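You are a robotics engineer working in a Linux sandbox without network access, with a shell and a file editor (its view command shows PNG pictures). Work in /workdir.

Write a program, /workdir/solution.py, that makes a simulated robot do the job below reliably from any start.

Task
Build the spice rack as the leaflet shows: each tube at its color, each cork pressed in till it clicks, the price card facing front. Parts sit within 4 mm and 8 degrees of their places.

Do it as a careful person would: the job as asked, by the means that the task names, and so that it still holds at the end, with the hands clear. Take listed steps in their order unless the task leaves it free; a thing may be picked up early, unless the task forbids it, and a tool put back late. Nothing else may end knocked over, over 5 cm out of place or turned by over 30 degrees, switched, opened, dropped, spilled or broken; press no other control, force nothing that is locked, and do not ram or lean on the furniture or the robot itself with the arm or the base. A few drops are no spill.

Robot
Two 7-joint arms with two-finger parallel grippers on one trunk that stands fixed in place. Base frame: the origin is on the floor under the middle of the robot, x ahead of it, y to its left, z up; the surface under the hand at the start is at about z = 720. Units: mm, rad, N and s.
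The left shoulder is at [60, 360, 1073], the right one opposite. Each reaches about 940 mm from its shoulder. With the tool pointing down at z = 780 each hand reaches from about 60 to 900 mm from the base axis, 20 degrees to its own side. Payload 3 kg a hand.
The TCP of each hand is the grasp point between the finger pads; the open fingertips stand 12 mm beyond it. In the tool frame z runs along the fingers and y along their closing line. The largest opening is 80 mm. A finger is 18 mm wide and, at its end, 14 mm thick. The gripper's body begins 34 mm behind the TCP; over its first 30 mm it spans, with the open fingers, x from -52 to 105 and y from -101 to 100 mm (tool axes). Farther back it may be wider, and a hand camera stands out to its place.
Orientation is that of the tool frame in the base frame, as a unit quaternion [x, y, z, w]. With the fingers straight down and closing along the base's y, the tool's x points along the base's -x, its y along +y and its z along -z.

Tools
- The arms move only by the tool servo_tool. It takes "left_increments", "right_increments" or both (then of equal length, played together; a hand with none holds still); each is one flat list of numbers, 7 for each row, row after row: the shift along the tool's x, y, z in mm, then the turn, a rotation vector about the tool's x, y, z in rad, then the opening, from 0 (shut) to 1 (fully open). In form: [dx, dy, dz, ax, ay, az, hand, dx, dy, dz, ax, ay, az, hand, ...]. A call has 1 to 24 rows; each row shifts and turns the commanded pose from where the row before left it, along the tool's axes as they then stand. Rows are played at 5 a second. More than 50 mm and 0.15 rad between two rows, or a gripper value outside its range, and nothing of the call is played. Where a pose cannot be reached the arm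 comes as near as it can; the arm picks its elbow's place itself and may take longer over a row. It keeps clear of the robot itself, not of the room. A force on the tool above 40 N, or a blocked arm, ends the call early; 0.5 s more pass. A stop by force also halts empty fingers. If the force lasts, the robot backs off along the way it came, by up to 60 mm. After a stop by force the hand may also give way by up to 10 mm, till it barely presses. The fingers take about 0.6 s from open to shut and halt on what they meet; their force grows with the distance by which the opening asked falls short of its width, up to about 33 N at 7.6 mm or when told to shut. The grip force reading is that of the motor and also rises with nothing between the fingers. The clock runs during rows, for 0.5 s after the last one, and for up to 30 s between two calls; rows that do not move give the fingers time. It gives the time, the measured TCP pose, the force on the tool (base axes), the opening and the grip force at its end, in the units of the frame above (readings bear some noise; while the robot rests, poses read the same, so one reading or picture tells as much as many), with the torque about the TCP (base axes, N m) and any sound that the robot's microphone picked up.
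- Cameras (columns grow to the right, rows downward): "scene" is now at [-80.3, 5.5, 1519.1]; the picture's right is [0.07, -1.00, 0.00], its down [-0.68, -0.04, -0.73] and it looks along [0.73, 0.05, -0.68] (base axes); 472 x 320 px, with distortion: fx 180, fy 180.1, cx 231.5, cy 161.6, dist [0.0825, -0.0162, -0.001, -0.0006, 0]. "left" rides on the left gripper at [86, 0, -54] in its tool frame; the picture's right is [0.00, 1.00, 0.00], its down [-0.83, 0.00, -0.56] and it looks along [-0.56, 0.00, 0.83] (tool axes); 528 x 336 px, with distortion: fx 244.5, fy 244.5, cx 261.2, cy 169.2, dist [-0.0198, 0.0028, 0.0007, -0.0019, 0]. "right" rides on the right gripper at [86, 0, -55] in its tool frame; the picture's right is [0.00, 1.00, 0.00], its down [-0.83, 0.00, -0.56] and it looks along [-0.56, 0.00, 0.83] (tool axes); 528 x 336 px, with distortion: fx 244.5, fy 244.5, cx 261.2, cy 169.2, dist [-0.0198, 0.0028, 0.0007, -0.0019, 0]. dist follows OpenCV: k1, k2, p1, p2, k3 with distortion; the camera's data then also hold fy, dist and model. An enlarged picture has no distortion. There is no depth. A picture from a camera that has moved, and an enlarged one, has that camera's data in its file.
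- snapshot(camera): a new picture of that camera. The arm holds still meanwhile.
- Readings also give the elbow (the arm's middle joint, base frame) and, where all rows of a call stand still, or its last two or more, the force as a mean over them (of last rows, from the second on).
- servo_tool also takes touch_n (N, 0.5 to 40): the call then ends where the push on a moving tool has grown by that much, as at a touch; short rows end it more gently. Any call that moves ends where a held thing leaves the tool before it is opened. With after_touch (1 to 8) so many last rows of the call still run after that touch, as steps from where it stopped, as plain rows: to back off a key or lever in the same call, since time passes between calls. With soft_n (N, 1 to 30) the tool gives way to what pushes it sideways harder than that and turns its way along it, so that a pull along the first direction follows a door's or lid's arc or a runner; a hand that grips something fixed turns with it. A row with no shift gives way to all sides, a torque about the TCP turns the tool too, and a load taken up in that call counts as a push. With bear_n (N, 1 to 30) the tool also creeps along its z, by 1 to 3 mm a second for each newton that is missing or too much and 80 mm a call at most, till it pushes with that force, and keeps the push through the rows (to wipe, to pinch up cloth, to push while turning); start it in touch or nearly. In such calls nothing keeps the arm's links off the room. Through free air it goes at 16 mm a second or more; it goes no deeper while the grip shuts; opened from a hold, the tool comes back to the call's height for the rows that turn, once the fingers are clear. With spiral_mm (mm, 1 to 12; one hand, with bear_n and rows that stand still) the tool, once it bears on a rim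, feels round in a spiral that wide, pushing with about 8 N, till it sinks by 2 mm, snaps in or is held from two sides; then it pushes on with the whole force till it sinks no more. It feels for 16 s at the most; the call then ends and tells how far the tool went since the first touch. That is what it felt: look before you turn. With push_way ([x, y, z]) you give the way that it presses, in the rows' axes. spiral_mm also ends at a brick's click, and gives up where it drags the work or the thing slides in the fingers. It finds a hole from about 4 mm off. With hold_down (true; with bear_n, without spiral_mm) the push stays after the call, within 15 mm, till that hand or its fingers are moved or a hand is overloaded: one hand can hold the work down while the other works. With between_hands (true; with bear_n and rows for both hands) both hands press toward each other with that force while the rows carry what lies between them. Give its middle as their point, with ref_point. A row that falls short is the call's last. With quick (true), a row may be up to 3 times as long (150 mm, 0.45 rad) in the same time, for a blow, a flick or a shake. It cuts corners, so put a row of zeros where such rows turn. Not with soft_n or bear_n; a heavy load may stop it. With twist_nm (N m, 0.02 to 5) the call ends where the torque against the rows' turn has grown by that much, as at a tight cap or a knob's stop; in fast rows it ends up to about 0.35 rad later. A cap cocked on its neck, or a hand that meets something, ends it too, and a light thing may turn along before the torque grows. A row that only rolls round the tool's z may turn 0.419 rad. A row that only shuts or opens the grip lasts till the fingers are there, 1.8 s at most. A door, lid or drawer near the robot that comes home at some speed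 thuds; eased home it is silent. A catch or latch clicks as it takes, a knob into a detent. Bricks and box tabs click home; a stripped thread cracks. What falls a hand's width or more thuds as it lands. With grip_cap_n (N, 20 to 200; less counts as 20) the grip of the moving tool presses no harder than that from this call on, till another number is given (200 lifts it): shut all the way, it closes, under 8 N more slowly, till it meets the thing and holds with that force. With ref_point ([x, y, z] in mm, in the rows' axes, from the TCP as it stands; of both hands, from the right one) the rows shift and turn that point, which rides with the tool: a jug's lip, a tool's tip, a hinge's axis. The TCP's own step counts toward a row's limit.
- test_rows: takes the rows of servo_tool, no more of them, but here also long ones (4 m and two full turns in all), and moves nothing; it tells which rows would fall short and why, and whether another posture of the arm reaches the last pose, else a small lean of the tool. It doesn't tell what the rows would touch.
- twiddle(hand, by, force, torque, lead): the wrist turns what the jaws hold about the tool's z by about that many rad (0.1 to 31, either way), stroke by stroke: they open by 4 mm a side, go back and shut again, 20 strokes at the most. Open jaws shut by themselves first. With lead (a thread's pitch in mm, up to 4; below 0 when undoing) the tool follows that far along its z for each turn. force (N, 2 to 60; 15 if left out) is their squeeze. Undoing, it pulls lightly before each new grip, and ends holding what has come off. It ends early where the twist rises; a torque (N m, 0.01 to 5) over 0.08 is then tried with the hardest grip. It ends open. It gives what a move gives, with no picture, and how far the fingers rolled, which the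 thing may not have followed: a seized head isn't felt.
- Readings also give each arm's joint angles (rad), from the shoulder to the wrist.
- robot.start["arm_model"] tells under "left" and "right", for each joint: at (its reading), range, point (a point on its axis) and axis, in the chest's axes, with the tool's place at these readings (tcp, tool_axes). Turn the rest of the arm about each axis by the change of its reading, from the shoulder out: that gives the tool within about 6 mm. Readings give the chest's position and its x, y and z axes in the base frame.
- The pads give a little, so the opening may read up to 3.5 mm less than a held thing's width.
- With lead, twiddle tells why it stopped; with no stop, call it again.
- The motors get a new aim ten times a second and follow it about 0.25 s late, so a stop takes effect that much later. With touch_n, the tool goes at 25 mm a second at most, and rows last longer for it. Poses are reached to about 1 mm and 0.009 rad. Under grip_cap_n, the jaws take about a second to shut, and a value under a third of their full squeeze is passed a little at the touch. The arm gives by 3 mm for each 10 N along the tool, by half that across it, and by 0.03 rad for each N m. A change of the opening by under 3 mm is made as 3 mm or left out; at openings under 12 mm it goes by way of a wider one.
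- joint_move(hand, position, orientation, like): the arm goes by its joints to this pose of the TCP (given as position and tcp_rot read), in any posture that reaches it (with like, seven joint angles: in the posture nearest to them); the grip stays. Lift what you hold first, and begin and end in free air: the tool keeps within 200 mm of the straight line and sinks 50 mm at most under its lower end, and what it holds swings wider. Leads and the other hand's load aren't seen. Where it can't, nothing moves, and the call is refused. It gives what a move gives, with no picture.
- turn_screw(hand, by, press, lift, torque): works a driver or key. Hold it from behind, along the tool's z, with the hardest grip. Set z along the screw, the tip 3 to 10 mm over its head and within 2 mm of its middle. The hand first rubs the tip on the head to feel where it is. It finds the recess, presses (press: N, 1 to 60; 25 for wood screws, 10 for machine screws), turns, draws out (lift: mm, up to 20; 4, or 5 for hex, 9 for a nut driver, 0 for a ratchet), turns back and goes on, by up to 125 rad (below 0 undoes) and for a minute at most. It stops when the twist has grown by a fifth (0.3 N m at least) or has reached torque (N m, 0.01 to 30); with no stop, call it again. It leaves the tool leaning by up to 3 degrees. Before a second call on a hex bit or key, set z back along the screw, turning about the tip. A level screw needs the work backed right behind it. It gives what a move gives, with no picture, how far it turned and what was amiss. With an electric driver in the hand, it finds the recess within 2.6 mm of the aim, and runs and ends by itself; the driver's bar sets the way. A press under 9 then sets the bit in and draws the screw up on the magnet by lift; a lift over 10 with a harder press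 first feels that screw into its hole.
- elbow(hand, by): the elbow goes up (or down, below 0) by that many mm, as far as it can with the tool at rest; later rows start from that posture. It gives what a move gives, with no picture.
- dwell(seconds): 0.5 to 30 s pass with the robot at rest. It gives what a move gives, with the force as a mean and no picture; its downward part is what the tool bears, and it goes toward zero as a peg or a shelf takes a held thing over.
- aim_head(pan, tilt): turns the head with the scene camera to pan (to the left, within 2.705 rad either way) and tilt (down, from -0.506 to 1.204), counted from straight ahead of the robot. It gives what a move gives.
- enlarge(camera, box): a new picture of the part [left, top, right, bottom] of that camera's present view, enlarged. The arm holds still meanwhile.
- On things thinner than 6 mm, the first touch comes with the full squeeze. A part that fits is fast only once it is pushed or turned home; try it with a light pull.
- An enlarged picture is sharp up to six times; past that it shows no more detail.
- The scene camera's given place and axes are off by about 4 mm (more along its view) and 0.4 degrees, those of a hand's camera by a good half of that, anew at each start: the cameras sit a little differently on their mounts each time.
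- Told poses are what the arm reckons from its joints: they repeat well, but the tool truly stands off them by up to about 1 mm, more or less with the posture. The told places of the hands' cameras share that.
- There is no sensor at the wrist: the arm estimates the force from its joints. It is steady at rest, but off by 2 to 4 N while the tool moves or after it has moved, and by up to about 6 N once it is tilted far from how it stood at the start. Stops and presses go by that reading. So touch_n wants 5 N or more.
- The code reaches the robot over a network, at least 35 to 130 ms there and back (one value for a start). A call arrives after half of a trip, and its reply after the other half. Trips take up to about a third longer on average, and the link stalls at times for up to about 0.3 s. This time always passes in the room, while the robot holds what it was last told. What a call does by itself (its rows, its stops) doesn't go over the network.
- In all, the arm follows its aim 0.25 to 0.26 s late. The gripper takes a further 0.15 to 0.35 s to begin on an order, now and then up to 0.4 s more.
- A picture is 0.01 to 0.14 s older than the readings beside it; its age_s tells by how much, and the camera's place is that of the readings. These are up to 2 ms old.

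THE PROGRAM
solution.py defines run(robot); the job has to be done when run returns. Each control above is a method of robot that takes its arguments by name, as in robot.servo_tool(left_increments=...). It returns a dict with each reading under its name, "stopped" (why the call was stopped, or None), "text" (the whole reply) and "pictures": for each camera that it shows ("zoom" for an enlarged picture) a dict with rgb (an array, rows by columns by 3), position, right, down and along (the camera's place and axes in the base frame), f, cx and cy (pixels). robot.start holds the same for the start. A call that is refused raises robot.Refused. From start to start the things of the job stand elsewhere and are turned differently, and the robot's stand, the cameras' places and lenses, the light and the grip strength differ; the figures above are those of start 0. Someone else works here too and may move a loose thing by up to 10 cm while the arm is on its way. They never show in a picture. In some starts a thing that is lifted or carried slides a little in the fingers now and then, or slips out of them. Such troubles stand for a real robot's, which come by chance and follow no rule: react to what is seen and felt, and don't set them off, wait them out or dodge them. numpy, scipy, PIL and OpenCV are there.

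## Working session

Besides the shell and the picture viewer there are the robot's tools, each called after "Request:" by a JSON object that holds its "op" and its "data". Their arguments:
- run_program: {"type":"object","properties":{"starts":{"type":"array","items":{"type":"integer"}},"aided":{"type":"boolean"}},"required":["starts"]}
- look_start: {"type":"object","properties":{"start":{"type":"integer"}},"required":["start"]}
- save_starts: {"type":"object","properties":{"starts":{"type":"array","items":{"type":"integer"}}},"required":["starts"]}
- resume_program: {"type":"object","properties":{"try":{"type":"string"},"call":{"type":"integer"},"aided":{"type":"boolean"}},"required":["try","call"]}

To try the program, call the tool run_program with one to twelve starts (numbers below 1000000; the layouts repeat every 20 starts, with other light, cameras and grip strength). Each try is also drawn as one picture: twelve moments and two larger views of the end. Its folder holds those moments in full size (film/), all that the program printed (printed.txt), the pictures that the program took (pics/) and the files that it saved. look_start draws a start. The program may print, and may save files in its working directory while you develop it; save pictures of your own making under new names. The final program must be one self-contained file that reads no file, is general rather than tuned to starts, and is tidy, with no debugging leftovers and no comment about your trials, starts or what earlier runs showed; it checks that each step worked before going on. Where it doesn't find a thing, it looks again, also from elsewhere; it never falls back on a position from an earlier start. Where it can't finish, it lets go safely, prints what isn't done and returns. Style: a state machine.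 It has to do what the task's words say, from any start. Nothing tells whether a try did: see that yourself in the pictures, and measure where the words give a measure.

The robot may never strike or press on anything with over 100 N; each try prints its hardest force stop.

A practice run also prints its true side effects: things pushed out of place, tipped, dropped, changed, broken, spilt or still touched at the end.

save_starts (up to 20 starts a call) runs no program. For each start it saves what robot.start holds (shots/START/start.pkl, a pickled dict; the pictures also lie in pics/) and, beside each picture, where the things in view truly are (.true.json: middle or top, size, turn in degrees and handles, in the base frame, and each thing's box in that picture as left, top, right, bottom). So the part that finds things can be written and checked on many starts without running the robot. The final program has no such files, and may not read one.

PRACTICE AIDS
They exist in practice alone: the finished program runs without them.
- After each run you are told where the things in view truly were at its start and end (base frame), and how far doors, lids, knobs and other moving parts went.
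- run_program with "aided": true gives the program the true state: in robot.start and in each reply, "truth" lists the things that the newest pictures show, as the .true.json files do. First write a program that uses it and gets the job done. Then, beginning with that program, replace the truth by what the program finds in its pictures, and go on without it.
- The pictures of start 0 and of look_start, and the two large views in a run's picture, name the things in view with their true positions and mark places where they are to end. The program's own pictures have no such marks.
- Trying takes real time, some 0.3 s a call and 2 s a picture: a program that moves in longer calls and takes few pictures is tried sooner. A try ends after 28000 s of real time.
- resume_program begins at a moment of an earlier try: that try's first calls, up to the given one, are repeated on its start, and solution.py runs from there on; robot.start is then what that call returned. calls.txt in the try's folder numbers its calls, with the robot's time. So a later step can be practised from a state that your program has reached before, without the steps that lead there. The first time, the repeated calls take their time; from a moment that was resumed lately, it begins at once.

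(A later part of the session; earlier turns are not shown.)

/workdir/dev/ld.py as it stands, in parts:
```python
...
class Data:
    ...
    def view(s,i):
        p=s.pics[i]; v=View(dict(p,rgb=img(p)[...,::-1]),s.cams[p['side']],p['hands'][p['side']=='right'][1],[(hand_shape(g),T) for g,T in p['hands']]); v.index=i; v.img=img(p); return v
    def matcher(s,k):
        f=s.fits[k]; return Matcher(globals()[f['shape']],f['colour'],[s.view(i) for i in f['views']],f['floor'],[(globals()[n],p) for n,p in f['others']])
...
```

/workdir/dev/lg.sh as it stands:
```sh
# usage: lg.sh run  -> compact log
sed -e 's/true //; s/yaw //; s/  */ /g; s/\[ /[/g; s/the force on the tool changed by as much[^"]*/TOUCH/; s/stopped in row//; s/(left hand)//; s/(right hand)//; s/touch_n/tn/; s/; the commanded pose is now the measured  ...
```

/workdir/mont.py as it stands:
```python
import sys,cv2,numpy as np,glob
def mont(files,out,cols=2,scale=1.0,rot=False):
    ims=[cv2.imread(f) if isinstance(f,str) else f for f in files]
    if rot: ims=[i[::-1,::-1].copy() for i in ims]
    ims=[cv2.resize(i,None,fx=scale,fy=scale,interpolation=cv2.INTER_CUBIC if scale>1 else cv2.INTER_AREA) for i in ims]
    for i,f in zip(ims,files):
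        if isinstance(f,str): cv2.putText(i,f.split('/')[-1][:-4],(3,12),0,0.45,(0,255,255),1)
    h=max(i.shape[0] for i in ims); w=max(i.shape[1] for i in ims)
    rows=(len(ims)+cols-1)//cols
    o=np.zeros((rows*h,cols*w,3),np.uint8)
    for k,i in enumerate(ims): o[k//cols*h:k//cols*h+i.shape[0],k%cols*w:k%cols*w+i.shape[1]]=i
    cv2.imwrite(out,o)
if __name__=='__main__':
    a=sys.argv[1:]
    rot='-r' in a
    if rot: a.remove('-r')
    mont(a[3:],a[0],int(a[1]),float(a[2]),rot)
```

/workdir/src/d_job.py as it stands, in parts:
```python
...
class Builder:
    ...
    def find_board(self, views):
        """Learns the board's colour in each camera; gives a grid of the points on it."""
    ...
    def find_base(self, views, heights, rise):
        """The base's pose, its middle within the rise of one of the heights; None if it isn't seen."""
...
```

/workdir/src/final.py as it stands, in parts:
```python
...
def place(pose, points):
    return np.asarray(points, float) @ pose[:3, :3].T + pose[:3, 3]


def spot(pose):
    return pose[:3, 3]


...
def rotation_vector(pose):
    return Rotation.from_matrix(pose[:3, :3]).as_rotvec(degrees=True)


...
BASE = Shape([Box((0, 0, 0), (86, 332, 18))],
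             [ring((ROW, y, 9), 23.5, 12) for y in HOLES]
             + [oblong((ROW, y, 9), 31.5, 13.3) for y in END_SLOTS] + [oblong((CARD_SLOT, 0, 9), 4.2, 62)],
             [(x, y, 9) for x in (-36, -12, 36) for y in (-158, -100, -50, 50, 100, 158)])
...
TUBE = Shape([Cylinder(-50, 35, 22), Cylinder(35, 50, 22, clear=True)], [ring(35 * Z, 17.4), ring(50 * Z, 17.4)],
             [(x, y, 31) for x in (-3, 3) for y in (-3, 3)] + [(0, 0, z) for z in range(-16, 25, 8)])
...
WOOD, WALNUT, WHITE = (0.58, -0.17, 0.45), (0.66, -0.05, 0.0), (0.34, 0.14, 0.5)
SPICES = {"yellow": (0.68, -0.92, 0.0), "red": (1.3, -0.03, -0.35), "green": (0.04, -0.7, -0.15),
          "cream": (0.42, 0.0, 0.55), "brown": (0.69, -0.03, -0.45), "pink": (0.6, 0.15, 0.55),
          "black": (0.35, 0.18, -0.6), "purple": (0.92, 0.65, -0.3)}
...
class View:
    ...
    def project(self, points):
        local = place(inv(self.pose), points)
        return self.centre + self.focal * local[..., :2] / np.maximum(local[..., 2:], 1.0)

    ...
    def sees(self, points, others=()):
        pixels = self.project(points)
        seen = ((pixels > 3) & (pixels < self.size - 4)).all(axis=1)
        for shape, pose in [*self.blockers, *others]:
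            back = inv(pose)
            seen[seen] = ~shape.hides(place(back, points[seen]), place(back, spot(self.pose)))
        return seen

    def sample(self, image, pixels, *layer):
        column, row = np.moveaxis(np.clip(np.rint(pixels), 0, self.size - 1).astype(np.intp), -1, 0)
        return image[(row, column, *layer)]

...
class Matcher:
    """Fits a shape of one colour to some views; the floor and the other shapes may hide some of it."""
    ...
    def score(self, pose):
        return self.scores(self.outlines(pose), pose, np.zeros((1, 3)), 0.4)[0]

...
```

Request:
{"op": "run_program", "data": {"starts": [17,18,19,20,21,22,23,24,25,26,27,28], "aided": true}}

```text
start 17: the program ran to its end; ended at 1146 s after 574 calls; force stops 0; side effects: none; picture: runs/024_start17/film.png
truly, at the start (base frame, mm): dark rack end middle [672.0, 305.0, 767.0], turned -90.0 degrees; dark rack end middle [672.0, 375.0, 767.0], turned -90.0 degrees; holed rack rail middle [677.0, 70.0, 745.0], turned -90.0 degrees; yellow turmeric tube middle [857.0, 393.0, 779.0], turned -90.0 degrees; red paprika tube middle [767.0, 341.0, 779.0], turned -90.0 degrees; green matcha tube middle [857.0, 289.0, 779.0], turned -90.0 degrees; cream garlic tube middle [767.0, 445.0, 779.0], turned -90.0 degrees; brown cacao tube middle [767.0, 289.0, 779.0], turned -90.0 degrees; pink rock salt tube middle [857.0, 341.0, 779.0], turned -90.0 degrees; black nigella tube middle [767.0, 393.0, 779.0], turned -90.0 degrees; purple beet tube middle [857.0, 445.0, 779.0], turned -90.0 degrees; spice price card middle [667.0, -175.0, 754.0], turned -90.0 degrees; cork stopper middle [747.0, -155.0, 744.0], turned 90.0 degrees; cork stopper middle [747.0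, -207.0, 744.0], turned 90.0 degrees; cork stopper middle [747.0, -259.0, 744.0], turned 90.0 degrees; cork stopper middle [747.0, -311.0, 744.0], turned 90.0 degrees
truly, at the end (base frame, mm): dark rack end middle [825.0, -82.0, 772.0], turned -90.0 degrees; dark rack end middle [824.0, 222.0, 772.0], turned -90.0 degrees; holed rack rail middle [825.0, 71.0, 801.0], turned -90.0 degrees; yellow turmeric tube middle [824.0, 190.0, 785.0], turned -138.0 degrees; red paprika tube middle [824.0, 156.0, 785.0], turned -142.0 degrees; green matcha tube middle [825.0, 122.0, 785.0], turned -130.0 degrees; cream garlic tube middle [824.0, 87.0, 785.0], turned -150.0 degrees; brown cacao tube middle [824.0, 53.0, 785.0], turned -139.0 degrees; pink rock salt tube middle [825.0, 19.0, 785.0], turned -140.0 degrees; black nigella tube middle [824.0, -15.0, 785.0], turned -149.0 degrees; purple beet tube middle [824.0, -49.0, 785.0], turned -152.0 degrees; spice price card middle [782.0, 70.0, 760.0], turned -90.0 degrees; cork stopper middle [824.0, 190.0, 837.0], turned 66.0 degrees; cork stopper middle [824.0, 87.0, 837.0], turned 130.0 degrees; cork stopper middle [824.0, 53.0, 837.0], turned 134.0 degrees; cork stopper middle [824.0, -15.0, 837.0], turned 138.0 degrees
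carry: stopped in row 6 (left hand): the held thing left the tool; the commanded pose is now the measured one
the rack is built

start 18: the simulator could not run this start; take another

start 19: the simulator could not run this start; take another

start 20: the simulator could not run this start; take another

start 21: the program ran to its end; ended at 1047 s after 537 calls; force stops 0; side effects: none; picture: runs/024_start21/film.png
truly, at the start (base frame, mm): dark rack end middle [672.0, 305.0, 767.0], turned -90.0 degrees; dark rack end middle [672.0, 375.0, 767.0], turned -90.0 degrees; holed rack rail middle [677.0, 70.0, 745.0], turned -90.0 degrees; yellow turmeric tube middle [857.0, 393.0, 779.0], turned -90.0 degrees; red paprika tube middle [767.0, 341.0, 779.0], turned -90.0 degrees; green matcha tube middle [857.0, 289.0, 779.0], turned -90.0 degrees; cream garlic tube middle [767.0, 445.0, 779.0], turned -90.0 degrees; brown cacao tube middle [767.0, 289.0, 779.0], turned -90.0 degrees; pink rock salt tube middle [857.0, 341.0, 779.0], turned -90.0 degrees; black nigella tube middle [767.0, 393.0, 779.0], turned -90.0 degrees; purple beet tube middle [857.0, 445.0, 779.0], turned -90.0 degrees; spice price card middle [667.0, -175.0, 754.0], turned -90.0 degrees; cork stopper middle [747.0, -155.0, 744.0], turned 90.0 degrees; cork stopper middle [747.0, -207.0, 744.0], turned 90.0 degrees; cork stopper middle [747.0, -259.0, 744.0], turned 90.0 degrees; cork stopper middle [747.0, -311.0, 744.0], turned 90.0 degrees
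truly, at the end (base frame, mm): dark rack end middle [825.0, -82.0, 772.0], turned -90.0 degrees; dark rack end middle [825.0, 222.0, 772.0], turned -90.0 degrees; holed rack rail middle [825.0, 71.0, 801.0], turned -90.0 degrees; yellow turmeric tube middle [825.0, 190.0, 785.0], turned -147.0 degrees; red paprika tube middle [824.0, 156.0, 785.0], turned -144.0 degrees; green matcha tube middle [824.0, 122.0, 785.0], turned -137.0 degrees; cream garlic tube middle [825.0, 87.0, 785.0], turned -153.0 degrees; brown cacao tube middle [824.0, 53.0, 785.0], turned -140.0 degrees; pink rock salt tube middle [823.0, 18.0, 785.0], turned -145.0 degrees; black nigella tube middle [825.0, -14.0, 785.0], turned -147.0 degrees; purple beet tube middle [823.0, -49.0, 785.0], turned -151.0 degrees; spice price card middle [782.0, 71.0, 760.0], turned -90.0 degrees; cork stopper middle [825.0, 190.0, 837.0], turned 65.0 degrees; cork stopper middle [824.0, 53.0, 837.0], turned 94.0 degrees; cork stopper middle [823.0, 18.0, 837.0], turned 135.0 degrees; cork stopper middle [825.0, -14.0, 837.0], turned 125.0 degrees
the rack is built

start 22: the program ran to its end; ended at 1137 s after 575 calls; force stops 0; side effects: none; picture: runs/024_start22/film.png
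truly, at the start (base frame, mm): dark rack end middle [672.0, 305.0, 767.0], turned -90.0 degrees; dark rack end middle [672.0, 375.0, 767.0], turned -90.0 degrees; holed rack rail middle [677.0, 70.0, 745.0], turned -90.0 degrees; yellow turmeric tube middle [857.0, 393.0, 779.0], turned -90.0 degrees; red paprika tube middle [767.0, 341.0, 779.0], turned -90.0 degrees; green matcha tube middle [857.0, 289.0, 779.0], turned -90.0 degrees; cream garlic tube middle [767.0, 445.0, 779.0], turned -90.0 degrees; brown cacao tube middle [767.0, 289.0, 779.0], turned -90.0 degrees; pink rock salt tube middle [857.0, 341.0, 779.0], turned -90.0 degrees; black nigella tube middle [767.0, 393.0, 779.0], turned -90.0 degrees; purple beet tube middle [857.0, 445.0, 779.0], turned -90.0 degrees; spice price card middle [667.0, -175.0, 754.0], turned -90.0 degrees; cork stopper middle [747.0, -155.0, 744.0], turned 90.0 degrees; cork stopper middle [747.0, -207.0, 744.0], turned 90.0 degrees; cork stopper middle [747.0, -259.0, 744.0], turned 90.0 degrees; cork stopper middle [747.0, -311.0, 744.0], turned 90.0 degrees
truly, at the end (base frame, mm): dark rack end middle [825.0, -82.0, 772.0], turned -90.0 degrees; dark rack end middle [825.0, 223.0, 772.0], turned -90.0 degrees; holed rack rail middle [825.0, 71.0, 801.0], turned -90.0 degrees; yellow turmeric tube middle [824.0, 190.0, 785.0], turned -146.0 degrees; red paprika tube middle [824.0, 157.0, 785.0], turned -144.0 degrees; green matcha tube middle [825.0, 122.0, 785.0], turned -137.0 degrees; cream garlic tube middle [825.0, 88.0, 785.0], turned -153.0 degrees; brown cacao tube middle [825.0, 53.0, 785.0], turned -140.0 degrees; pink rock salt tube middle [825.0, 19.0, 785.0], turned -145.0 degrees; black nigella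 tube middle [825.0, -15.0, 785.0], turned -149.0 degrees; purple beet tube middle [823.0, -48.0, 785.0], turned -152.0 degrees; spice price card middle [782.0, 71.0, 760.0], turned -90.0 degrees; cork stopper middle [824.0, 190.0, 837.0], turned 65.0 degrees; cork stopper middle [825.0, 122.0, 837.0], turned 77.0 degrees; cork stopper middle [825.0, 53.0, 837.0], turned 136.0 degrees; cork stopper middle [825.0, -15.0, 837.0], turned 139.0 degrees
the rack is built

start 23: the program ran to its end; ended at 1123 s after 573 calls; force stops 0; side effects: none; picture: runs/024_start23/film.png
truly, at the start (base frame, mm): dark rack end middle [672.0, 305.0, 767.0], turned -90.0 degrees; dark rack end middle [672.0, 375.0, 767.0], turned -90.0 degrees; holed rack rail middle [677.0, 70.0, 745.0], turned -90.0 degrees; yellow turmeric tube middle [857.0, 393.0, 779.0], turned -90.0 degrees; red paprika tube middle [767.0, 341.0, 779.0], turned -90.0 degrees; green matcha tube middle [857.0, 289.0, 779.0], turned -90.0 degrees; cream garlic tube middle [767.0, 445.0, 779.0], turned -90.0 degrees; brown cacao tube middle [767.0, 289.0, 779.0], turned -90.0 degrees; pink rock salt tube middle [857.0, 341.0, 779.0], turned -90.0 degrees; black nigella tube middle [767.0, 393.0, 779.0], turned -90.0 degrees; purple beet tube middle [857.0, 445.0, 779.0], turned -90.0 degrees; spice price card middle [667.0, -175.0, 754.0], turned -90.0 degrees; cork stopper middle [747.0, -155.0, 744.0], turned 90.0 degrees; cork stopper middle [747.0, -207.0, 744.0], turned 90.0 degrees; cork stopper middle [747.0, -259.0, 744.0], turned 90.0 degrees; cork stopper middle [747.0, -311.0, 744.0], turned 90.0 degrees
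truly, at the end (base frame, mm): dark rack end middle [824.0, -82.0, 772.0], turned -90.0 degrees; dark rack end middle [825.0, 222.0, 772.0], turned -90.0 degrees; holed rack rail middle [825.0, 70.0, 801.0], turned -90.0 degrees; yellow turmeric tube middle [823.0, 190.0, 785.0], turned -146.0 degrees; red paprika tube middle [823.0, 156.0, 785.0], turned -142.0 degrees; green matcha tube middle [825.0, 122.0, 785.0], turned -137.0 degrees; cream garlic tube middle [825.0, 87.0, 785.0], turned -152.0 degrees; brown cacao tube middle [824.0, 53.0, 785.0], turned -128.0 degrees; pink rock salt tube middle [824.0, 19.0, 785.0], turned -145.0 degrees; black nigella tube middle [824.0, -16.0, 785.0], turned -149.0 degrees; purple beet tube middle [825.0, -50.0, 785.0], turned -152.0 degrees; spice price card middle [782.0, 70.0, 760.0], turned -90.0 degrees; cork stopper middle [823.0, 190.0, 837.0], turned 64.0 degrees; cork stopper middle [825.0, 122.0, 837.0], turned 79.0 degrees; cork stopper middle [824.0, 53.0, 837.0], turned 135.0 degrees; cork stopper middle [824.0, -16.0, 837.0], turned 138.0 degrees
carry: stopped in row 7 (left hand): the held thing left the tool; the commanded pose is now the measured one
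the rack is built

start 24: the simulator could not run this start; take another

start 25: the simulator could not run this start; take another

start 26: the program did not end by itself; ended at 51 s after 29 calls; force stops 0; side effects: none; picture: runs/024_start26/film.png
truly, at the start (base frame, mm): dark rack end middle [672.0, 305.0, 767.0], turned -90.0 degrees; dark rack end middle [672.0, 375.0, 767.0], turned -90.0 degrees; holed rack rail middle [677.0, 70.0, 745.0], turned -90.0 degrees; yellow turmeric tube middle [857.0, 393.0, 779.0], turned -90.0 degrees; red paprika tube middle [767.0, 341.0, 779.0], turned -90.0 degrees; green matcha tube middle [857.0, 289.0, 779.0], turned -90.0 degrees; cream garlic tube middle [767.0, 445.0, 779.0], turned -90.0 degrees; brown cacao tube middle [767.0, 289.0, 779.0], turned -90.0 degrees; pink rock salt tube middle [857.0, 341.0, 779.0], turned -90.0 degrees; black nigella tube middle [767.0, 393.0, 779.0], turned -90.0 degrees; purple beet tube middle [857.0, 445.0, 779.0], turned -90.0 degrees; spice price card middle [667.0, -175.0, 754.0], turned -90.0 degrees; cork stopper middle [747.0, -155.0, 744.0], turned 90.0 degrees; cork stopper middle [747.0, -207.0, 744.0], turned 90.0 degrees; cork stopper middle [747.0, -259.0, 744.0], turned 90.0 degrees; cork stopper middle [747.0, -311.0, 744.0], turned 90.0 degrees
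truly, at the end (base frame, mm): dark rack end middle [672.0, 305.0, 767.0], turned -90.0 degrees; dark rack end middle [672.0, 375.0, 767.0], turned -90.0 degrees; holed rack rail middle [677.0, 70.0, 745.0], turned -90.0 degrees; yellow turmeric tube middle [857.0, 393.0, 779.0], turned -90.0 degrees; red paprika tube middle [767.0, 341.0, 779.0], turned -90.0 degrees; green matcha tube middle [857.0, 289.0, 779.0], turned -90.0 degrees; cream garlic tube middle [767.0, 445.0, 779.0], turned -90.0 degrees; brown cacao tube middle [767.0, 289.0, 779.0], turned -90.0 degrees; pink rock salt tube middle [857.0, 341.0, 779.0], turned -90.0 degrees; black nigella tube middle [767.0, 393.0, 779.0], turned -90.0 degrees; purple beet tube middle [857.0, 445.0, 779.0], turned -90.0 degrees; spice price card middle [667.0, -175.0, 754.0], turned -90.0 degrees; cork stopper middle [747.0, -155.0, 744.0], turned 90.0 degrees; cork stopper middle [747.0, -207.0, 744.0], turned 90.0 degrees; cork stopper middle [747.0, -259.0, 744.0], turned 90.0 degrees; cork stopper middle [747.0, -311.0, 744.0], turned 90.0 degrees

start 27: the simulator could not run this start; take another

start 28: the simulator could not run this start; take another
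```

```bash
cd /workdir; ls runs | grep 024; free -m; cat /sys/fs/cgroup/memory.max /sys/fs/cgroup/memory.peak /sys/fs/cgroup/memory.events 2>/dev/null; df -h /workdir | tail -1; ls -la runs/024_start26 runs/024_start18 2>&1 | head -30; cat runs/024_start26/printed.txt; tail -3 runs/024_start26/calls.txt | cut -c1-200; tail -3 runs/024_start26/log.txt | cut -c1-200
```

```text
024_start17
024_start18
024_start19
024_start20
024_start21
024_start22
024_start23
024_start24
024_start25
024_start26
024_start27
024_start28
               total        used        free      shared  buff/cache   available
Mem:            3984         336        3448          13         425        3647
Swap:              0           0           0
/dev/vda        252G  3.1G   79G   4% /
runs/024_start18:
total 88
drwxr-xr-x  4 agent agent  4096 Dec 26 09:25 .
drwxr-xr-x 55 agent agent  4096 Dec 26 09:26 ..
drwxr-xr-x  2 agent agent  4096 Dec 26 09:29 .link
-rw-r--r--  1 agent agent  2214 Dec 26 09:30 log.txt
drwxr-xr-x  2 agent agent  4096 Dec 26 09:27 pics
-rw-r--r--  1 agent agent     0 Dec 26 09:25 printed.txt
-rw-r--r--  1 agent agent 65919 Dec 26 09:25 solution.py

runs/024_start26:
total 1252
drwxr-xr-x  4 agent agent    4096 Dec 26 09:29 .
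drwxr-xr-x 55 agent agent    4096 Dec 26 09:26 ..
-rw-r--r--  1 agent agent     551 Jan  1  1970 calls.txt
drwxr-xr-x  2 agent agent    4096 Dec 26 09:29 film
-rw-r--r--  1 agent agent 1181491 Jan  1  1970 film.png
-rw-r--r--  1 agent agent    2379 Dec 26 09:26 log.txt
drwxr-xr-x  2 agent agent    4096 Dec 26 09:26 pics
-rw-r--r--  1 agent agent       0 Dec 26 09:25 printed.txt
-rw-r--r--  1 agent agent   65919 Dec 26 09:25 solution.py
27 45.0 s servo_tool
28 45.0 s enlarge
29 50.5 s servo_tool
  fit22 BASE v[11] s=0.80/0.99 at [813.1  70.5 736.4] d [-0.6  1.6  0.9] [ 0.1 -0.  -0. ]  0.3s
  fit23 BASE v[12] s=0.92/0.98 at [812.9  70.8 738. ] d [-0.9  1.9  2.5] [ 0.   0.  -0.1]  0.4s
  fit24 BASE v[13] s=0.81/0.97 at [812.8  70.3 737.5] d [-0.9  1.3  1.9] [-0.1  0.  -0. ]  0.4s
```

```bash
cd /workdir && python3 dev/sm.py 024 2>/dev/null | cut -c1-260; for r in 17 21 22 23; do grep ^base runs/024_start$r/log.txt; grep PROBE runs/024_start$r/log.txt | sed -E 's/ +/ /g; s/PROBE //; s/s=0//' | tr '\n' ';' | cut -c1-1100; echo; done
```

```text
024_start17
yellowl y189 #97: h(-18,38,30) spiral[0.7,-0.1,-1.5] in-2.5 
greenl y121 #149: TROUBLE carry stopped in row 6 (left hand): the held thing left the tool; the commanded pose is now the measur search -> CHOOSE call 178 
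cardr y70 #548: h(-13,17,45) in0.8 end 1144.0 calls 574
024_start18

024_start19

024_start20

024_start21
cardr y70 #511: h(-10,15,45) in0.5 end 1044.7 calls 537
024_start22
purplel y-48 #266: search -> CHOOSE call 290 
cardr y71 #546: h(-10,13,45) in0.4 end 1134.6 calls 575
024_start23
brownl y53 #197: TROUBLE carry stopped in row 7 (left hand): the held thing left the tool; the commanded pose is now the measur search -> CHOOSE call 226 
cardr y70 #544: h(-10,14,45) in0.7 end 1120.9 calls 573
024_start24

024_start25

024_start26

024_start27

024_start28

base (array([813. ,  70. , 738.3]), [-0.03, 0.0, 0.02]) [[86.1, 1.2, -56.4], [83.6, 1.3, -53.5]]
 end l .87 [ 0.8 -0.6 0.3] -0.10; end l .87 [0.9 0.3 0.3] 0.34; rail l .55 [0.2 0. 0.3] 0.08; yellow l .83 [0.7 0.1 0.3] -0.02; red l .84 [ 1. -0.2 0.3] -0.09; green l .81 [ 1.2 -0.4 0.3] -0.08; cream l .82 [ 1.3 -0.1 0.3] -0.04; brown l .81 [1. 0.1 0.3] -0.02; pink l .74 [1.4 0.2 0.3] -0.01; black l .64 [ 0.5 -0.3 0.3] 0.02; purple l .69 [ 1. -3.1 0.3] -0.02; cork l .80 [0.7 0.2 0.3] 0.01; cork l .80 [0.5 0.1 0.3] -0.05; cork l .83 [1. 0.4 0.3] -0.07; cork r .79 [2. 0.5 0.3] -0.11; cork r .84 [1.4 0.6 0.3] 0.05; cork r .85 [1.5 0.3 0.3] 0.05; cork r .82 [1.7 0.1 0.3] 0.03; cork r .79 [ 1.6 -1.1 0.3] -0.02; card r .72 [ 0.8 -0.1 0.3] 0.00;

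base (array([812.3,  70.4, 737.6]), [0.02, 0.01, -0.01]) [[85.7, 2.5, -54.6], [80.9, -1.7, -52.0]]
 end l .88 [ 0.2 -0.1 -0.4] -0.14; end l .89 [ 0.2 0.8 -0.4] -0.04; rail l .56 [ 0.2 4.4 -0.4] -0.08; yellow l .86 [ 0.2 -0.2 -0.4] -0.10; red l .86 [ 0.3 0.4 -0.4] -0.05; green l .84 [ 0.6 1.1 -0.4] 0.01; cream l .85 [ 0.6 0.3 -0.4] -0.09; brown l .81 [ 0.6 0.4 -0.4] -0.03; pink l .79 [ 0.8 0.4 -0.4] -0.00; black l .67 [ 0.6 0.3 -0.4] -0.05; purple l .66 [ 0.5 -2.5 -0.4] -0.01; cork l .82 [-0. 0.9 -0.4] 0.05; cork l .84 [ 0.1 0.2 -0.4] -0.05; cork l .86 [ 0.1 0.9 -0.4] 0.02; cork r .65 [-0.3 1.5 -0.4] -0.00; cork r .83 [ 0.3 0.9 -0.4] -0.06; cork r .84 [ 0.5 0.7 -0.4] 0.09; cork r .84 [ 0.3 0.6 -0.4] 0.06; cork r .80 [-0.2 0.9 -0.4] 0.10; card r .79 [-0.3 0.6 -0.4] -0.01;

base (array([811.4,  70.6, 738.2]), [-0.04, 0.02, 0.03]) [[86.6, 1.5, -50.9], [87.6, 2.3, -58.3]]
 end l .89 [-0.6 0.4 0.2] 0.08; end l .88 [0.6 0.7 0.2] 0.38; rail l .52 [-0. 6.6 0.2] 0.14; yellow l .86 [-0.1 -0.7 0.2] 0.05; red l .87 [0.3 0.6 0.2] 0.12; green l .85 [0.1 0.3 0.2] 0.10; cream l .83 [-0.2 0.5 0.2] 0.03; brown l .82 [-0.1 0.5 0.2] 0.10; pink l .77 [-0. 0.5 0.2] 0.03; black l .72 [-0.2 -0.1 0.2] 0.11; purple l .75 [-0.5 -1.6 0.2] 0.07; cork l .72 [-0.4 -0.2 0.2] 0.02; cork l .75 [-0.2 0.4 0.2] 0.06; cork l .84 [-0.6 0.4 0.2] -0.01; cork r .81 [-0.2 1.1 0.2] -0.07; cork r .84 [-0.3 0.9 0.2] -0.03; cork r .84 [-0. 2.2 0.2] 0.06; cork r .82 [-0.1 1.4 0.2] 0.01; cork r .81 [0.1 1.9 0.2] 0.01; card r .69 [-0.5 1. 0.2] 0.01;

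base (array([811.9,  69.9, 737.4]), [0.0, 0.01, -0.04]) [[87.5, 0.5, -55.4], [84.6, 0.0, -53.0]]
 end l .87 [ 0.6 -0.1 -0.6] -0.11; end l .88 [ 0.1 -0.1 -0.6] 0.19; rail l .52 [ 0. -8.1 -0.6] 0.02; yellow l .81 [ 0.1 -0.4 -0.6] -0.06; red l .81 [ 0.4 -0.5 -0.6] -0.07; green l .79 [ 0.3 -0.7 -0.6] -0.09; cream l .83 [ 0.1 -1.3 -0.6] -0.05; brown l .80 [ 0.1 -0.4 -0.6] 0.01; pink l .74 [-0.1 -0.4 -0.6] 0.03; black l .72 [ 0.4 -0.6 -0.6] -0.04; purple l .71 [ 0.3 -3.2 -0.6] -0.10; cork l .73 [ 0.2 -4.2 -0.6] -0.10; cork l .80 [ 0.2 -0.4 -0.6] 0.00; cork l .84 [-0. -0.4 -0.6] 0.07; cork r .74 [ 0.3 1. -0.6] 0.03; cork r .81 [-0.5 0.7 -0.6] -0.09; cork r .81 [-0.4 -0.1 -0.6] 0.02; cork r .77 [-0.3 1.1 -0.6] 0.00; cork r .77 [-0.4 0.4 -0.6] -0.02; card r .73 [-0.5 0.5 -0.6] -0.02;
```

```bash
cd /workdir && dmesg 2>/dev/null | grep -i -E "oom|killed" | tail -3; for r in 17 23; do sh dev/lg.sh 024_start$r | cut -c1-200 | grep -B3 -A22 "left the tool" | grep -v "^ fit.*\(RAIL\|END\|CARD\)" | head -34; done; sh dev/lg.sh 024_start22 | cut -c1-200 | grep -A16 "^== purple" | head -30
```

```text
 verify OK
== green left -> [825. 121.1 785.3] call 149 t377
 fit55 TUBE v[50] s=0.46/0.53 at [857.2 289.3 779. ] d [-0.7 0.2 0.2] [0. 0. 0.] [857.0, 289.0, 779.0] -90.0 tilt 0 err [0.2 0.3 -0. ] 0.3s
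 #157 t393 l {} [853.9, 289.8, 854.4] F[-0.8, 0.2, -1.7] gap 0.0 [' 6 : the held thing left the tool']
 TROUBLE carry  6 : the held thing left the tool call 157
 recover -> CHOOSE call 159
 search -> CHOOSE call 178
== green left -> [825. 121.1 785.3] call 178 t442
 fit56 TUBE v[59] s=0.44/0.51 at [856.8 289.5 779.1] d [-0.2 0.2 0.1] [0. 0. 0.] [856.0, 290.0, 779.0] -81.0 tilt 0 err [0.8 -0.5 0.1] 0.3s
 PROBE green l s=0.81 [1.2 -0.4 0.3] -0.08
 fit59 TUBE v[61, 62] s=0.51/0.52 at [825.5 121.3 879.5] d [-0.4 0.1 0.4] [-0. -0. -0.] [825.0, 122.0, 880.0] -130.0 tilt 0 err [0.5 -0.7 -0.5] 0.9s
 fit60 TUBE v[61, 62] s=0.51/0.53 at [825.5 121.4 879.6] d [-0.3 0.1 0.3] [-0. -0.3 -0. ] [825.0, 122.0, 880.0] -130.0 tilt 0 err [0.5 -0.6 -0.4] 0.5s
 hold [-18.9 0.1 38.1] pitch 30.0 -> INSERT
 insert -> RELEASE short -0.7 clicked False [825.0, 122.0, 785.0] -130.0 tilt 0 err [0.4 0.2 -0.4]
 fit61 TUBE v[64, 65] s=0.55/0.70 at [824.7 123. 784.4] d [-0.3 1.9 -5.8] [1.1 0.5 0. ] [825.0, 122.0, 785.0] -130.0 tilt 0 err [-0.3 1. -0.6] 0.7s
 verify OK
== cream left -> [825. 87.1 785.3] call 202 t493
 fit62 TUBE v[66] s=0.60/0.86 at [767.5 445.4 779. ] d [-0. -0.4 0.1] [0. 0. -0.] [767.0, 445.0, 779.0] -90.0 tilt 0 err [0.5 0.4 -0. ] 0.4s
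 PROBE cream l s=0.82 [1.3 -0.1 0.3] -0.04
 fit65 TUBE v[68, 69] s=0.52/0.96 at [825.8 87.5 880.1] d [-0.1 -0. -0. ] [0.1 0. 0. ] [826.0, 88.0, 881.0] -152.0 tilt 0 err [-0.2 -0.5 -0.9] 1.0s
 fit66 TUBE v[68, 69] s=0.54/0.96 at [825.9 87.3 880. ] d [-0.4 -0. 0. ] [0. 0.5 0. ] [826.0, 88.0, 881.0] -152.0 tilt 0 err [-0.1 -0.7 -1. ] 0.6s
 hold [-18.2 -0.1 38.5] pitch 30.0 -> INSERT
 insert -> RELEASE short -0.9 clicked False [825.0, 88.0, 785.0] -152.0 tilt 0 err [-0.1 -0.3 -0.6]
 fit67 TUBE v[71, 72] s=0.56/0.82 at [825.3 87.4 784.8] d [0.4 0.3 -5.5] [-0.5 -0.7 -0. ] [824.0, 88.0, 785.0] -152.0 tilt 0 err [1.3 -0.6 -0.2] 0.7s
 verify OK
== brown left -> [825. 53.1 785.3] call 227 t537
 fit68 TUBE v[73] s=0.45/0.39 at [767.2 289.3 778.9] d [-0.4 0.1 0.1] [0. 0. -0.] [767.0, 289.0, 779.0] -90.0 tilt 0 err [0.2 0.3 -0.1] 0.4s
 verify OK
== brown left -> [823.9 52.9 784.4] call 197 t441
 fit67 TUBE v[64] s=0.52/0.35 at [766.8 288.8 778. ] d [-0. -0.1 0.1] [0. 0. 0.] [767.0, 289.0, 779.0] -90.0 tilt 0 err [-0.2 -0.2 -1. ] 0.3s
 #205 t457 l {} [763.5, 289.4, 853.5] F[2.7, -2.2, 0.2] gap 0.0 [' 7 : the held thing left the tool']
 TROUBLE carry  7 : the held thing left the tool call 205
 recover -> CHOOSE call 207
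 search -> CHOOSE call 226
== brown left -> [823.9 52.9 784.4] call 226 t506
 fit68 TUBE v[73] s=0.52/0.35 at [766.6 289.7 778.3] d [-0.3 0. 0.1] [0. 0. -0.] [767.0, 290.0, 779.0] -78.0 tilt 0 err [-0.4 -0.3 -0.7] 0.3s
 PROBE brown l s=0.80 [0.1 -0.4 -0.6] 0.01
 fit71 TUBE v[75, 76] s=0.53/0.42 at [823.6 52.6 878. ] d [-1.1 0.2 1. ] [-0.1 -0. -0. ] [824.0, 53.0, 880.0] -127.0 tilt 0 err [-0.4 -0.4 -2. ] 0.7s
 fit72 TUBE v[75, 76] s=0.52/0.42 at [823.5 52.8 878.1] d [-1. 0.2 1. ] [-0.1 -0.4 -0. ] [824.0, 53.0, 880.0] -127.0 tilt 0 err [-0.5 -0.2 -1.9] 0.5s
 hold [-19.5 0.3 39. ] pitch 30.0 -> INSERT
 insert -> RELEASE short -1.5 clicked False [824.0, 54.0, 785.0] -128.0 tilt 0 err [-0.7 0.3 -2.1]
 fit73 TUBE v[78, 79] s=0.53/0.57 at [823. 54.9 783.6] d [-0.9 1.9 -5.8] [0.8 0.2 0. ] [823.0, 54.0, 785.0] -128.0 tilt 0 err [0. 0.9 -1.4] 0.5s
 verify OK
== pink left -> [823.9 18.9 784.4] call 250 t558
 fit74 TUBE v[80] s=0.54/0.75 at [856.9 340.9 778.1] d [-0.3 -0.3 0.2] [0. 0. 0.] [857.0, 341.0, 779.0] -90.0 tilt 0 err [-0.1 -0.1 -0.9] 0.3s
 PROBE pink l s=0.74 [-0.1 -0.4 -0.6] 0.03
 fit77 TUBE v[82, 83] s=0.52/0.87 at [823.5 18.6 880. ] d [-0.1 0.2 -0.4] [-0.1 0. -0. ] [824.0, 19.0, 880.0] -144.0 tilt 0 err [-0.5 -0.4 0. ] 0.5s
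 fit78 TUBE v[82, 83] s=0.52/0.81 at [823.5 18.6 878.3] d [-1.6 0.2 0.8] [-0.1 0.9 -0.1] [824.0, 19.0, 880.0] -144.0 tilt 0 err [-0.5 -0.4 -1.7] 0.5s
 hold [-17.6 0.3 37.9] pitch 30.0 -> INSERT
 #268 t592 l {'tn': 7.0} [821.2, 23.3, 826.5] F[3.5, 0.0, 0.5] gap 21.2 [" 3 : TOUCH"]
 insert -> RELEASE short 0.5 clicked False [823.0, 20.0, 785.0] -144.0 tilt 0 err [0.1 0.1 -0.2]
 fit79 TUBE v[85, 86] s=0.57/0.80 at [822.8 20.1 783.3] d [-1.1 1.2 -6. ] [0.1 -0.2 0. ] [823.0, 20.0, 785.0] -144.0 tilt 0 err [-0.2 0.1 -1.7] 0.5s
 verify OK
== black left -> [823.9 -15.1 784.4] call 272 t596
== purple left -> [823.5 -48.3 785.3] call 266 t566
 fit85 TUBE v[85] s=0.47/0.17 at [856.6 444.8 778.2] d [0.8 0. 0.1] [0. 0. 0.] [857.0, 445.0, 779.0] -90.0 tilt 0 err [-0.4 -0.2 -0.8] 0.2s
 search -> CHOOSE call 290
== purple left -> [823.5 -48.3 785.3] call 290 t621
 fit86 TUBE v[94] s=0.47/0.29 at [856.5 444.7 779. ] d [1.1 -0.1 -0.1] [0. 0. 0.] [857.0, 445.0, 779.0] -90.0 tilt 0 err [-0.5 -0.3 0. ] 0.3s
 PROBE purple l s=0.75 [-0.5 -1.6 0.2] 0.07
 fit89 TUBE v[96, 97] s=0.50/0.29 at [822.1 -48.2 879.2] d [0.1 0.1 0.4] [-0.1 0. -0.1] [823.0, -48.0, 880.0] -151.0 tilt 0 err [-0.9 -0.2 -0.8] 0.7s
 fit90 TUBE v[96, 97] s=0.50/0.29 at [821.9 -48. 879.5] d [0.4 0.2 0.2] [-0.1 -0.7 -0.1] [823.0, -48.0, 880.0] -151.0 tilt 0 err [-1.1 0. -0.5] 0.6s
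 hold [-18.2 0.2 38.1] pitch 30.0 -> INSERT
 #310 t668 l {'tn': 7.0} [820.9, -44.9, 826.9] F[1.1, -3.3, 1.6] gap 21.1 [" 3 : TOUCH"]
 insert -> RELEASE short -0.4 clicked False [823.0, -47.0, 785.0] -151.0 tilt 0 err [-0.3 -0.8 -0.2]
 fit91 TUBE v[99, 100] s=0.51/0.39 at [822.8 -47.7 784.1] d [-0.6 0.6 -6.2] [0.1 -0.2 -0. ] [823.0, -48.0, 785.0] -151.0 tilt 0 err [-0.2 0.3 -0.9] 0.8s
 verify OK
== cork left -> [823.4 189.7 837.1] call 314 t671
 fit92 CORK v[101] s=0.72/0.99 at [746.4 -154.7 743.8] d [0.5 -1.1 0.1] [0. 0. 0.] [747.0, -155.0, 744.0] 90.0 tilt 0 err [-0.6 0.3 -0.2] 0.3s
 PROBE cork l s=0.72 [-0.4 -0.2 0.2] 0.02
 fit95 CORK v[103, 104] s=0.62/0.98 at [815.4 202.1 871.4] d [-0.1 0.1 0.5] [0. -0. 0.] [816.0, 202.0, 872.0] 63.0 tilt 0 err [-0.6 0.1 -0.6] 0.5s
 fit96 CORK v[103, 104] s=0.62/0.98 at [815.4 202.1 871.4] d [-0.2 0.1 0.5] [0. 0.4 0. ] [816.0, 202.0, 872.0] 63.0 tilt 0 err [-0.6 0.1 -0.6] 0.2s
 fit97 TUBE v[103, 104] s=0.48/0.37 at [822.7 190. 785.2] d [-0.6 0.3 0.1] [-0. 0. 0.] [816.0, 202.0, 872.0] 63.0 tilt 0 err [6.7 -12. -86.8] 0.5s
 hold [-6.4 0.1 14.4] pitch 30.0 -> INSERT
```

```bash
cd /workdir && cat > dev/t14.py <<'EOF'
exec(open('/workdir/dev/ld.py').read())
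for run in sys.argv[1:]:
    D=Data(run)
    views=[D.view(i) for i,p in enumerate(D.pics) if p['state']=='search'][:8]
    b=Builder.__new__(Builder); b.ground=b.find_board([D.view(0),D.view(1)])
    for h,c in D.cams.items(): c.board=D.d['cams'][h][1]
    t=time.time(); f=b.find_base(views,[spot(D.base)[2]],0)
    print(run,views[0].size,spot(D.base),None if f is None else (spot(f),rotation_vector(f),Matcher(BASE,WOOD,views).score(f)),time.time()-t)
EOF
python3 dev/t14.py 024_start17 024_start22 024_start23 023_start14
cat > dev/t15.py <<'EOF'
import re,glob,collections,numpy as np,sys
S=collections.defaultdict(list)
for f in sum([glob.glob(f'/workdir/runs/{r}*/log.txt') for r in sys.argv[1:]],[]):
    name=None; stage=0
    for l in open(f):
        if l.startswith('=='): name=l.split()[1]; stage=0
        m=re.match(r'  fit\d+ (\w+) v\[([^\]]*)\] s=([\d.]+)/([\d.]+)',l)
        if l.startswith('  insert'): stage=2
        if l.startswith(('  verify','  TROUB')): name=None
        if m and name and m[1]!='BASE':
            if stage==0 or stage==2: S[name,'locate' if stage==0 else 'verify'].append((float(m[3]),float(m[4])))
            elif name!='cork' or m[1]=='CORK': S[name,'hold'].append((float(m[3]),float(m[4])))
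            else: S[name,'mouth'].append((float(m[3]),float(m[4])))
            stage=max(stage,1)
for k,v in S.items():
    v=np.array(v); print(k,len(v),'score',np.sort(v[:,0])[:3],np.median(v[:,0]).round(2),'share',np.sort(v[:,1])[:3],np.median(v[:,1]).round(2))
EOF
python3 dev/t15.py 022 023 024
```

```text
024_start17 [528 335] [812.98  70.04 738.32] (array([813.22,  69.86, 738.32]), array([0., 0., 0.]), np.float64(0.5184535384178162)) 4.817147970199585
024_start22 [528 335] [811.4   70.63 738.19] (array([811.51,  70.51, 738.19]), array([0.  , 0.  , 0.04]), np.float64(0.47026222944259644)) 4.052634239196777
024_start23 [528 335] [811.93  69.94 737.37] (array([811.85,  69.86, 737.37]), array([ 0.  ,  0.  , -0.06]), np.float64(0.4904189109802246)) 4.25958514213562
023_start14 [528 335] [812.08  70.35 738.15] (array([811.67,  69.95, 738.15]), array([0.  , 0.  , 0.16]), np.float64(0.4818502366542816)) 4.477823734283447
('end', 'locate') 18 score [0.77 0.78 0.78] 0.8 share [0.78 0.83 0.89] 0.95
('end', 'hold') 36 score [0.56 0.58 0.66] 0.7 share [0.69 0.71 0.76] 0.83
('end', 'verify') 18 score [0.56 0.59 0.59] 0.62 share [0.83 0.84 0.85] 0.86
('rail', 'locate') 10 score [0.85 0.85 0.85] 0.86 share [0.95 0.96 0.96] 0.97
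('rail', 'hold') 20 score [0.67 0.67 0.67] 0.7 share [0.33 0.33 0.33] 0.39
('rail', 'verify') 22 score [0.47 0.48 0.49] 0.71 share [0.34 0.37 0.37] 0.6
('yellow', 'locate') 9 score [0.49 0.52 0.52] 0.53 share [0.39 0.4  0.42] 0.63
('yellow', 'hold') 18 score [0.47 0.47 0.5 ] 0.53 share [0.28 0.28 0.37] 0.4
('yellow', 'verify') 9 score [0.45 0.46 0.49] 0.51 share [0.73 0.86 0.87] 0.87
('red', 'locate') 9 score [0.51 0.52 0.52] 0.54 share [0.35 0.37 0.37] 0.56
('red', 'hold') 18 score [0.47 0.48 0.48] 0.5 share [0.4  0.41 0.42] 0.5
('red', 'verify') 9 score [0.5  0.5  0.54] 0.54 share [0.65 0.67 0.72] 0.79
('green', 'locate') 10 score [0.44 0.44 0.45] 0.48 share [0.37 0.39 0.49] 0.56
('green', 'hold') 18 score [0.46 0.47 0.48] 0.5 share [0.39 0.4  0.42] 0.51
('green', 'verify') 9 score [0.5  0.51 0.52] 0.54 share [0.7  0.75 0.75] 0.84
('cream', 'locate') 9 score [0.54 0.55 0.57] 0.59 share [0.67 0.78 0.79] 0.94
('cream', 'hold') 18 score [0.44 0.47 0.48] 0.51 share [0.86 0.89 0.9 ] 0.93
('cream', 'verify') 9 score [0.53 0.53 0.54] 0.56 share [0.8  0.82 0.82] 0.97
('brown', 'locate') 10 score [0.45 0.47 0.47] 0.5 share [0.31 0.32 0.35] 0.5
('brown', 'hold') 18 score [0.47 0.47 0.47] 0.49 share [0.41 0.42 0.42] 0.48
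('brown', 'verify') 9 score [0.47 0.5  0.53] 0.56 share [0.52 0.54 0.57] 0.72
('pink', 'locate') 9 score [0.49 0.51 0.52] 0.54 share [0.63 0.68 0.75] 0.99
('pink', 'hold') 18 score [0.47 0.49 0.51] 0.52 share [0.81 0.82 0.83] 0.89
('pink', 'verify') 9 score [0.48 0.49 0.53] 0.57 share [0.79 0.8  0.81] 0.98
('black', 'locate') 9 score [0.45 0.46 0.48] 0.49 share [0.62 0.7  0.7 ] 0.95
('black', 'hold') 18 score [0.47 0.48 0.49] 0.51 share [0.44 0.44 0.63] 0.67
('black', 'verify') 9 score [0.49 0.51 0.51] 0.52 share [0.54 0.6  0.62] 0.8
('purple', 'locate') 10 score [0.4  0.43 0.44] 0.46 share [0.17 0.29 0.31] 0.49
('purple', 'hold') 18 score [0.49 0.49 0.49] 0.51 share [0.29 0.29 0.29] 0.32
('purple', 'verify') 9 score [0.43 0.44 0.46] 0.51 share [0.38 0.39 0.52] 0.55
('cork', 'locate') 99 score [0.31 0.31 0.32] 0.69 share [0.96 0.96 0.97] 0.99
('cork', 'hold') 194 score [0.48 0.49 0.49] 0.6 share [0.79 0.79 0.81] 0.98
('cork', 'mouth') 74 score [0.32 0.34 0.36] 0.48 share [0.29 0.36 0.37] 0.8
('cork', 'verify') 124 score [0.27 0.28 0.29] 0.5 share [0.6  0.63 0.64] 0.98
('card', 'locate') 9 score [0.77 0.84 0.85] 0.87 share [0.99 1.   1.  ] 1.0
('card', 'hold') 18 score [0.81 0.86 0.86] 0.9 share [0.66 0.66 0.76] 0.84
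('card', 'verify') 9 score [0.74 0.77 0.78] 0.84 share [0.59 0.63 0.75] 0.76
```

```bash
cd /workdir && for r in 022_start10 023_start11 023_start12 023_start14 024_start17 024_start21 024_start22 024_start23; do echo -n "$r verify: "; grep -B1 "^  verify" runs/$r/log.txt | grep "CORK" | sed -E 's/.* s=0([0-9.]+).*/\1/' | tr '\n' ' '; echo -n " inspect: ";  grep -B9 "^  inspect" runs/$r/log.txt | grep "CORK" | sed -E 's/.* s=0([0-9.]+).*/\1/' | tr '\n' ' '; echo;  grep -B9 "^  inspect" runs/$r/log.txt | grep "CORK" | sed -E 's/.* d \[([^]]*)\].*/(\1)/; s/ +/ /g' | tr '\n' ' '; echo; done; grep -h "fit.*BASE" runs/024_start{17,21,22,23}/log.txt | awk '{print}' | grep -E "v\[[0-9]+\] " | sed -E 's/.* s=0([0-9.]+).*/\1/' | sort -n | head -30 | tr '\n' ' '
```

```text
022_start10 verify: .46 .73 .49 .65 .52 .49 .48 .47 .47 .43  inspect: .54 .55 .56 .51 .56 .63 .58 .55 
( 0.3 1.3 -4.8) (-0.6 -0.2 -4.9) ( 0.3 0.6 -4.8) ( 0.4 0.2 -4.8) ( 0.4 -0.1 -5. ) ( 1.2 0.9 -4.7) ( 0.6 -1. -5. ) ( 0.5 -0.4 -4.9) 
023_start11 verify: .47 .72 .49 .60 .45 .49 .48 .44 .46 .41  inspect: .50 .61 .53 .51 .51 .53 .53 .53 
( 0.2 0.8 -4.5) (-0. 2.5 -4.4) ( 0.3 0.1 -4.6) ( 0.3 2.6 -4.4) ( 0.4 0.9 -4.6) ( 1.6 2.6 -4.4) ( 0.3 0. -4.7) ( 0.9 1.8 -5. ) 
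023_start12 verify: .55 .73 .52 .60 .47 .49 .39 .47 .49 .42  inspect: .56 .54 .58 .66 .58 .59 .55 .56 
(-0. -0. -4.7) ( 0.7 0.7 -4.7) ( 0.1 0.4 -4.6) ( 0.7 0.5 -4.5) (-0.6 -0.2 -4.8) (-0.5 0.5 -4.8) ( 0.4 0.4 -4.7) (-0.2 -0.3 -4.8) 
023_start14 verify: .45 .73 .45 .58 .38 .47 .46 .46 .45 .45  inspect: .55 .48 .62 .55 .49 .51 .50 .53 
(-2.2 2. -4.5) ( 1. 1. -5.3) (-3.1 1. -4.5) (-2.2 1.8 -4.4) (-0.5 -0.1 -5.5) ( 0.3 0.1 -4.5) ( 0.3 -0.1 -4.4) (-1.2 -1. -4.6) 
024_start17 verify: .50 .70 .49 .64 .51 .49 .48 .46 .47 .42  inspect: .52 .51 .53 .60 .50 .53 .51 .53 
( 0.2 -1.1 -4.9) (-1. -0.6 -4.7) (-0.2 0.3 -4.7) (-1.1 -0.1 -4.4) (-1.1 -1.2 -4.8) (-0.4 -1.2 -4.9) (-1. -1.6 -4.8) (-1.3 -1.3 -4.9) 
024_start21 verify: .50 .70 .49 .74 .50 .52 .51 .50 .51 .45  inspect: .52 .50 .53 .55 .60 .55 .53 .53 
( 0.6 -0.9 -4.7) ( 0.4 -1.2 -4.7) (-1.1 -1.9 -4.7) (-1.2 -1.5 -4.8) ( 0.4 0.2 -4.5) (-0.1 -1.2 -4.9) ( 0.5 -0.1 -4.7) ( 0.6 -0.4 -4.8) 
024_start22 verify: .58 .73 .55 .74 .53 .52 .49 .47 .49 .44  inspect: .54 .63 .56 .52 .58 .58 .57 .52 
(-0.1 -1.2 -4.9) ( 0.7 0.1 -4.7) ( 0.8 1.1 -4.9) (-0.3 -1.6 -5.1) ( 0.3 -1.5 -5. ) ( 0. 0.2 -4.8) (-2.1 -1.2 -5.1) (-0.9 -1.8 -5.2) 
024_start23 verify: .53 .73 .54 .70 .51 .56 .49 .48 .48 .45  inspect: .53 .60 .52 .52 .51 .52 .52 .52 
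(-0.2 0.8 -4.8) (-0.2 -0. -4.7) (-1.4 1.1 -4.7) (-0.2 -2.5 -4.9) ( 0.4 -1. -4.9) ( 0.7 -1.4 -4.8) ( 0.2 -1.3 -4.9) ( 0.5 -1. -5.2) 
.52 .52 .55 .56 .60 .60 .60 .61 .61 .61 .61 .62 .62 .62 .64 .64 .64 .64 .65 .65 .65 .65 .65 .65 .65 .65 .65 .65 .65 .65 
```

```bash
cd /workdir && cat > dev/t16.py <<'EOF'
exec(open('/workdir/dev/ld.py').read())
import collections
R=collections.defaultdict(list)
for run in sys.argv[1:]:
    D=Data(run)
    for k,f in enumerate(D.fits):
        if f['shape']=='TUBE' and f['state'] in('locate','verify'):
            for v in D.matcher(k).views:
                core=place(f['out'],TUBE.core); s=v.sees(core,[(globals()[n],p) for n,p in f['others']])
                c=v.sample(v.colours,v.project(core))-v.camera.board
                for i in np.flatnonzero(s): R[f['name']].append((*c[i],i<4,f['state']=='locate',D.pics[v.index]['side']=='left'))
im=np.full((700,800,3),255,np.uint8)
px=lambda h:(int(150+h[0]*400),int(330-h[1]*330))
C=dict(yellow=(0,200,220),red=(0,0,255),green=(0,170,0),cream=(150,200,200),brown=(20,70,130),pink=(200,150,255),black=(0,0,0),purple=(200,0,140))
for n,v in R.items():
    for r in v: cv2.circle(im,px(r),2 if r[3] else 1,C[n],-1 if not r[3] else 1)
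    h=np.array(SPICES[n][:2]); rad=max(.15,.3*norm(h-WHITE[:2])); cv2.ellipse(im,px(h),(int(rad*400),int(rad*330)),0,0,360,C[n],1)
for n,h in dict(board=(0,0),wood=WOOD,white=WHITE,walnut=WALNUT).items(): cv2.putText(im,'+'+n,px(h),0,.4,(255,0,0),1)
cv2.imwrite('/tmp/m.png',im)
EOF
python3 dev/t16.py 022_start10 023_start11 023_start12 023_start14 024_start17 024_start21 024_start22 024_start23
```

```text
Traceback (most recent call last):
  File "/workdir/dev/t16.py", line 16, in <module>
    for r in v: cv2.circle(im,px(r),2 if r[3] else 1,C[n],-1 if not r[3] else 1)
                                                     ~^^^
KeyError: 'none'
```

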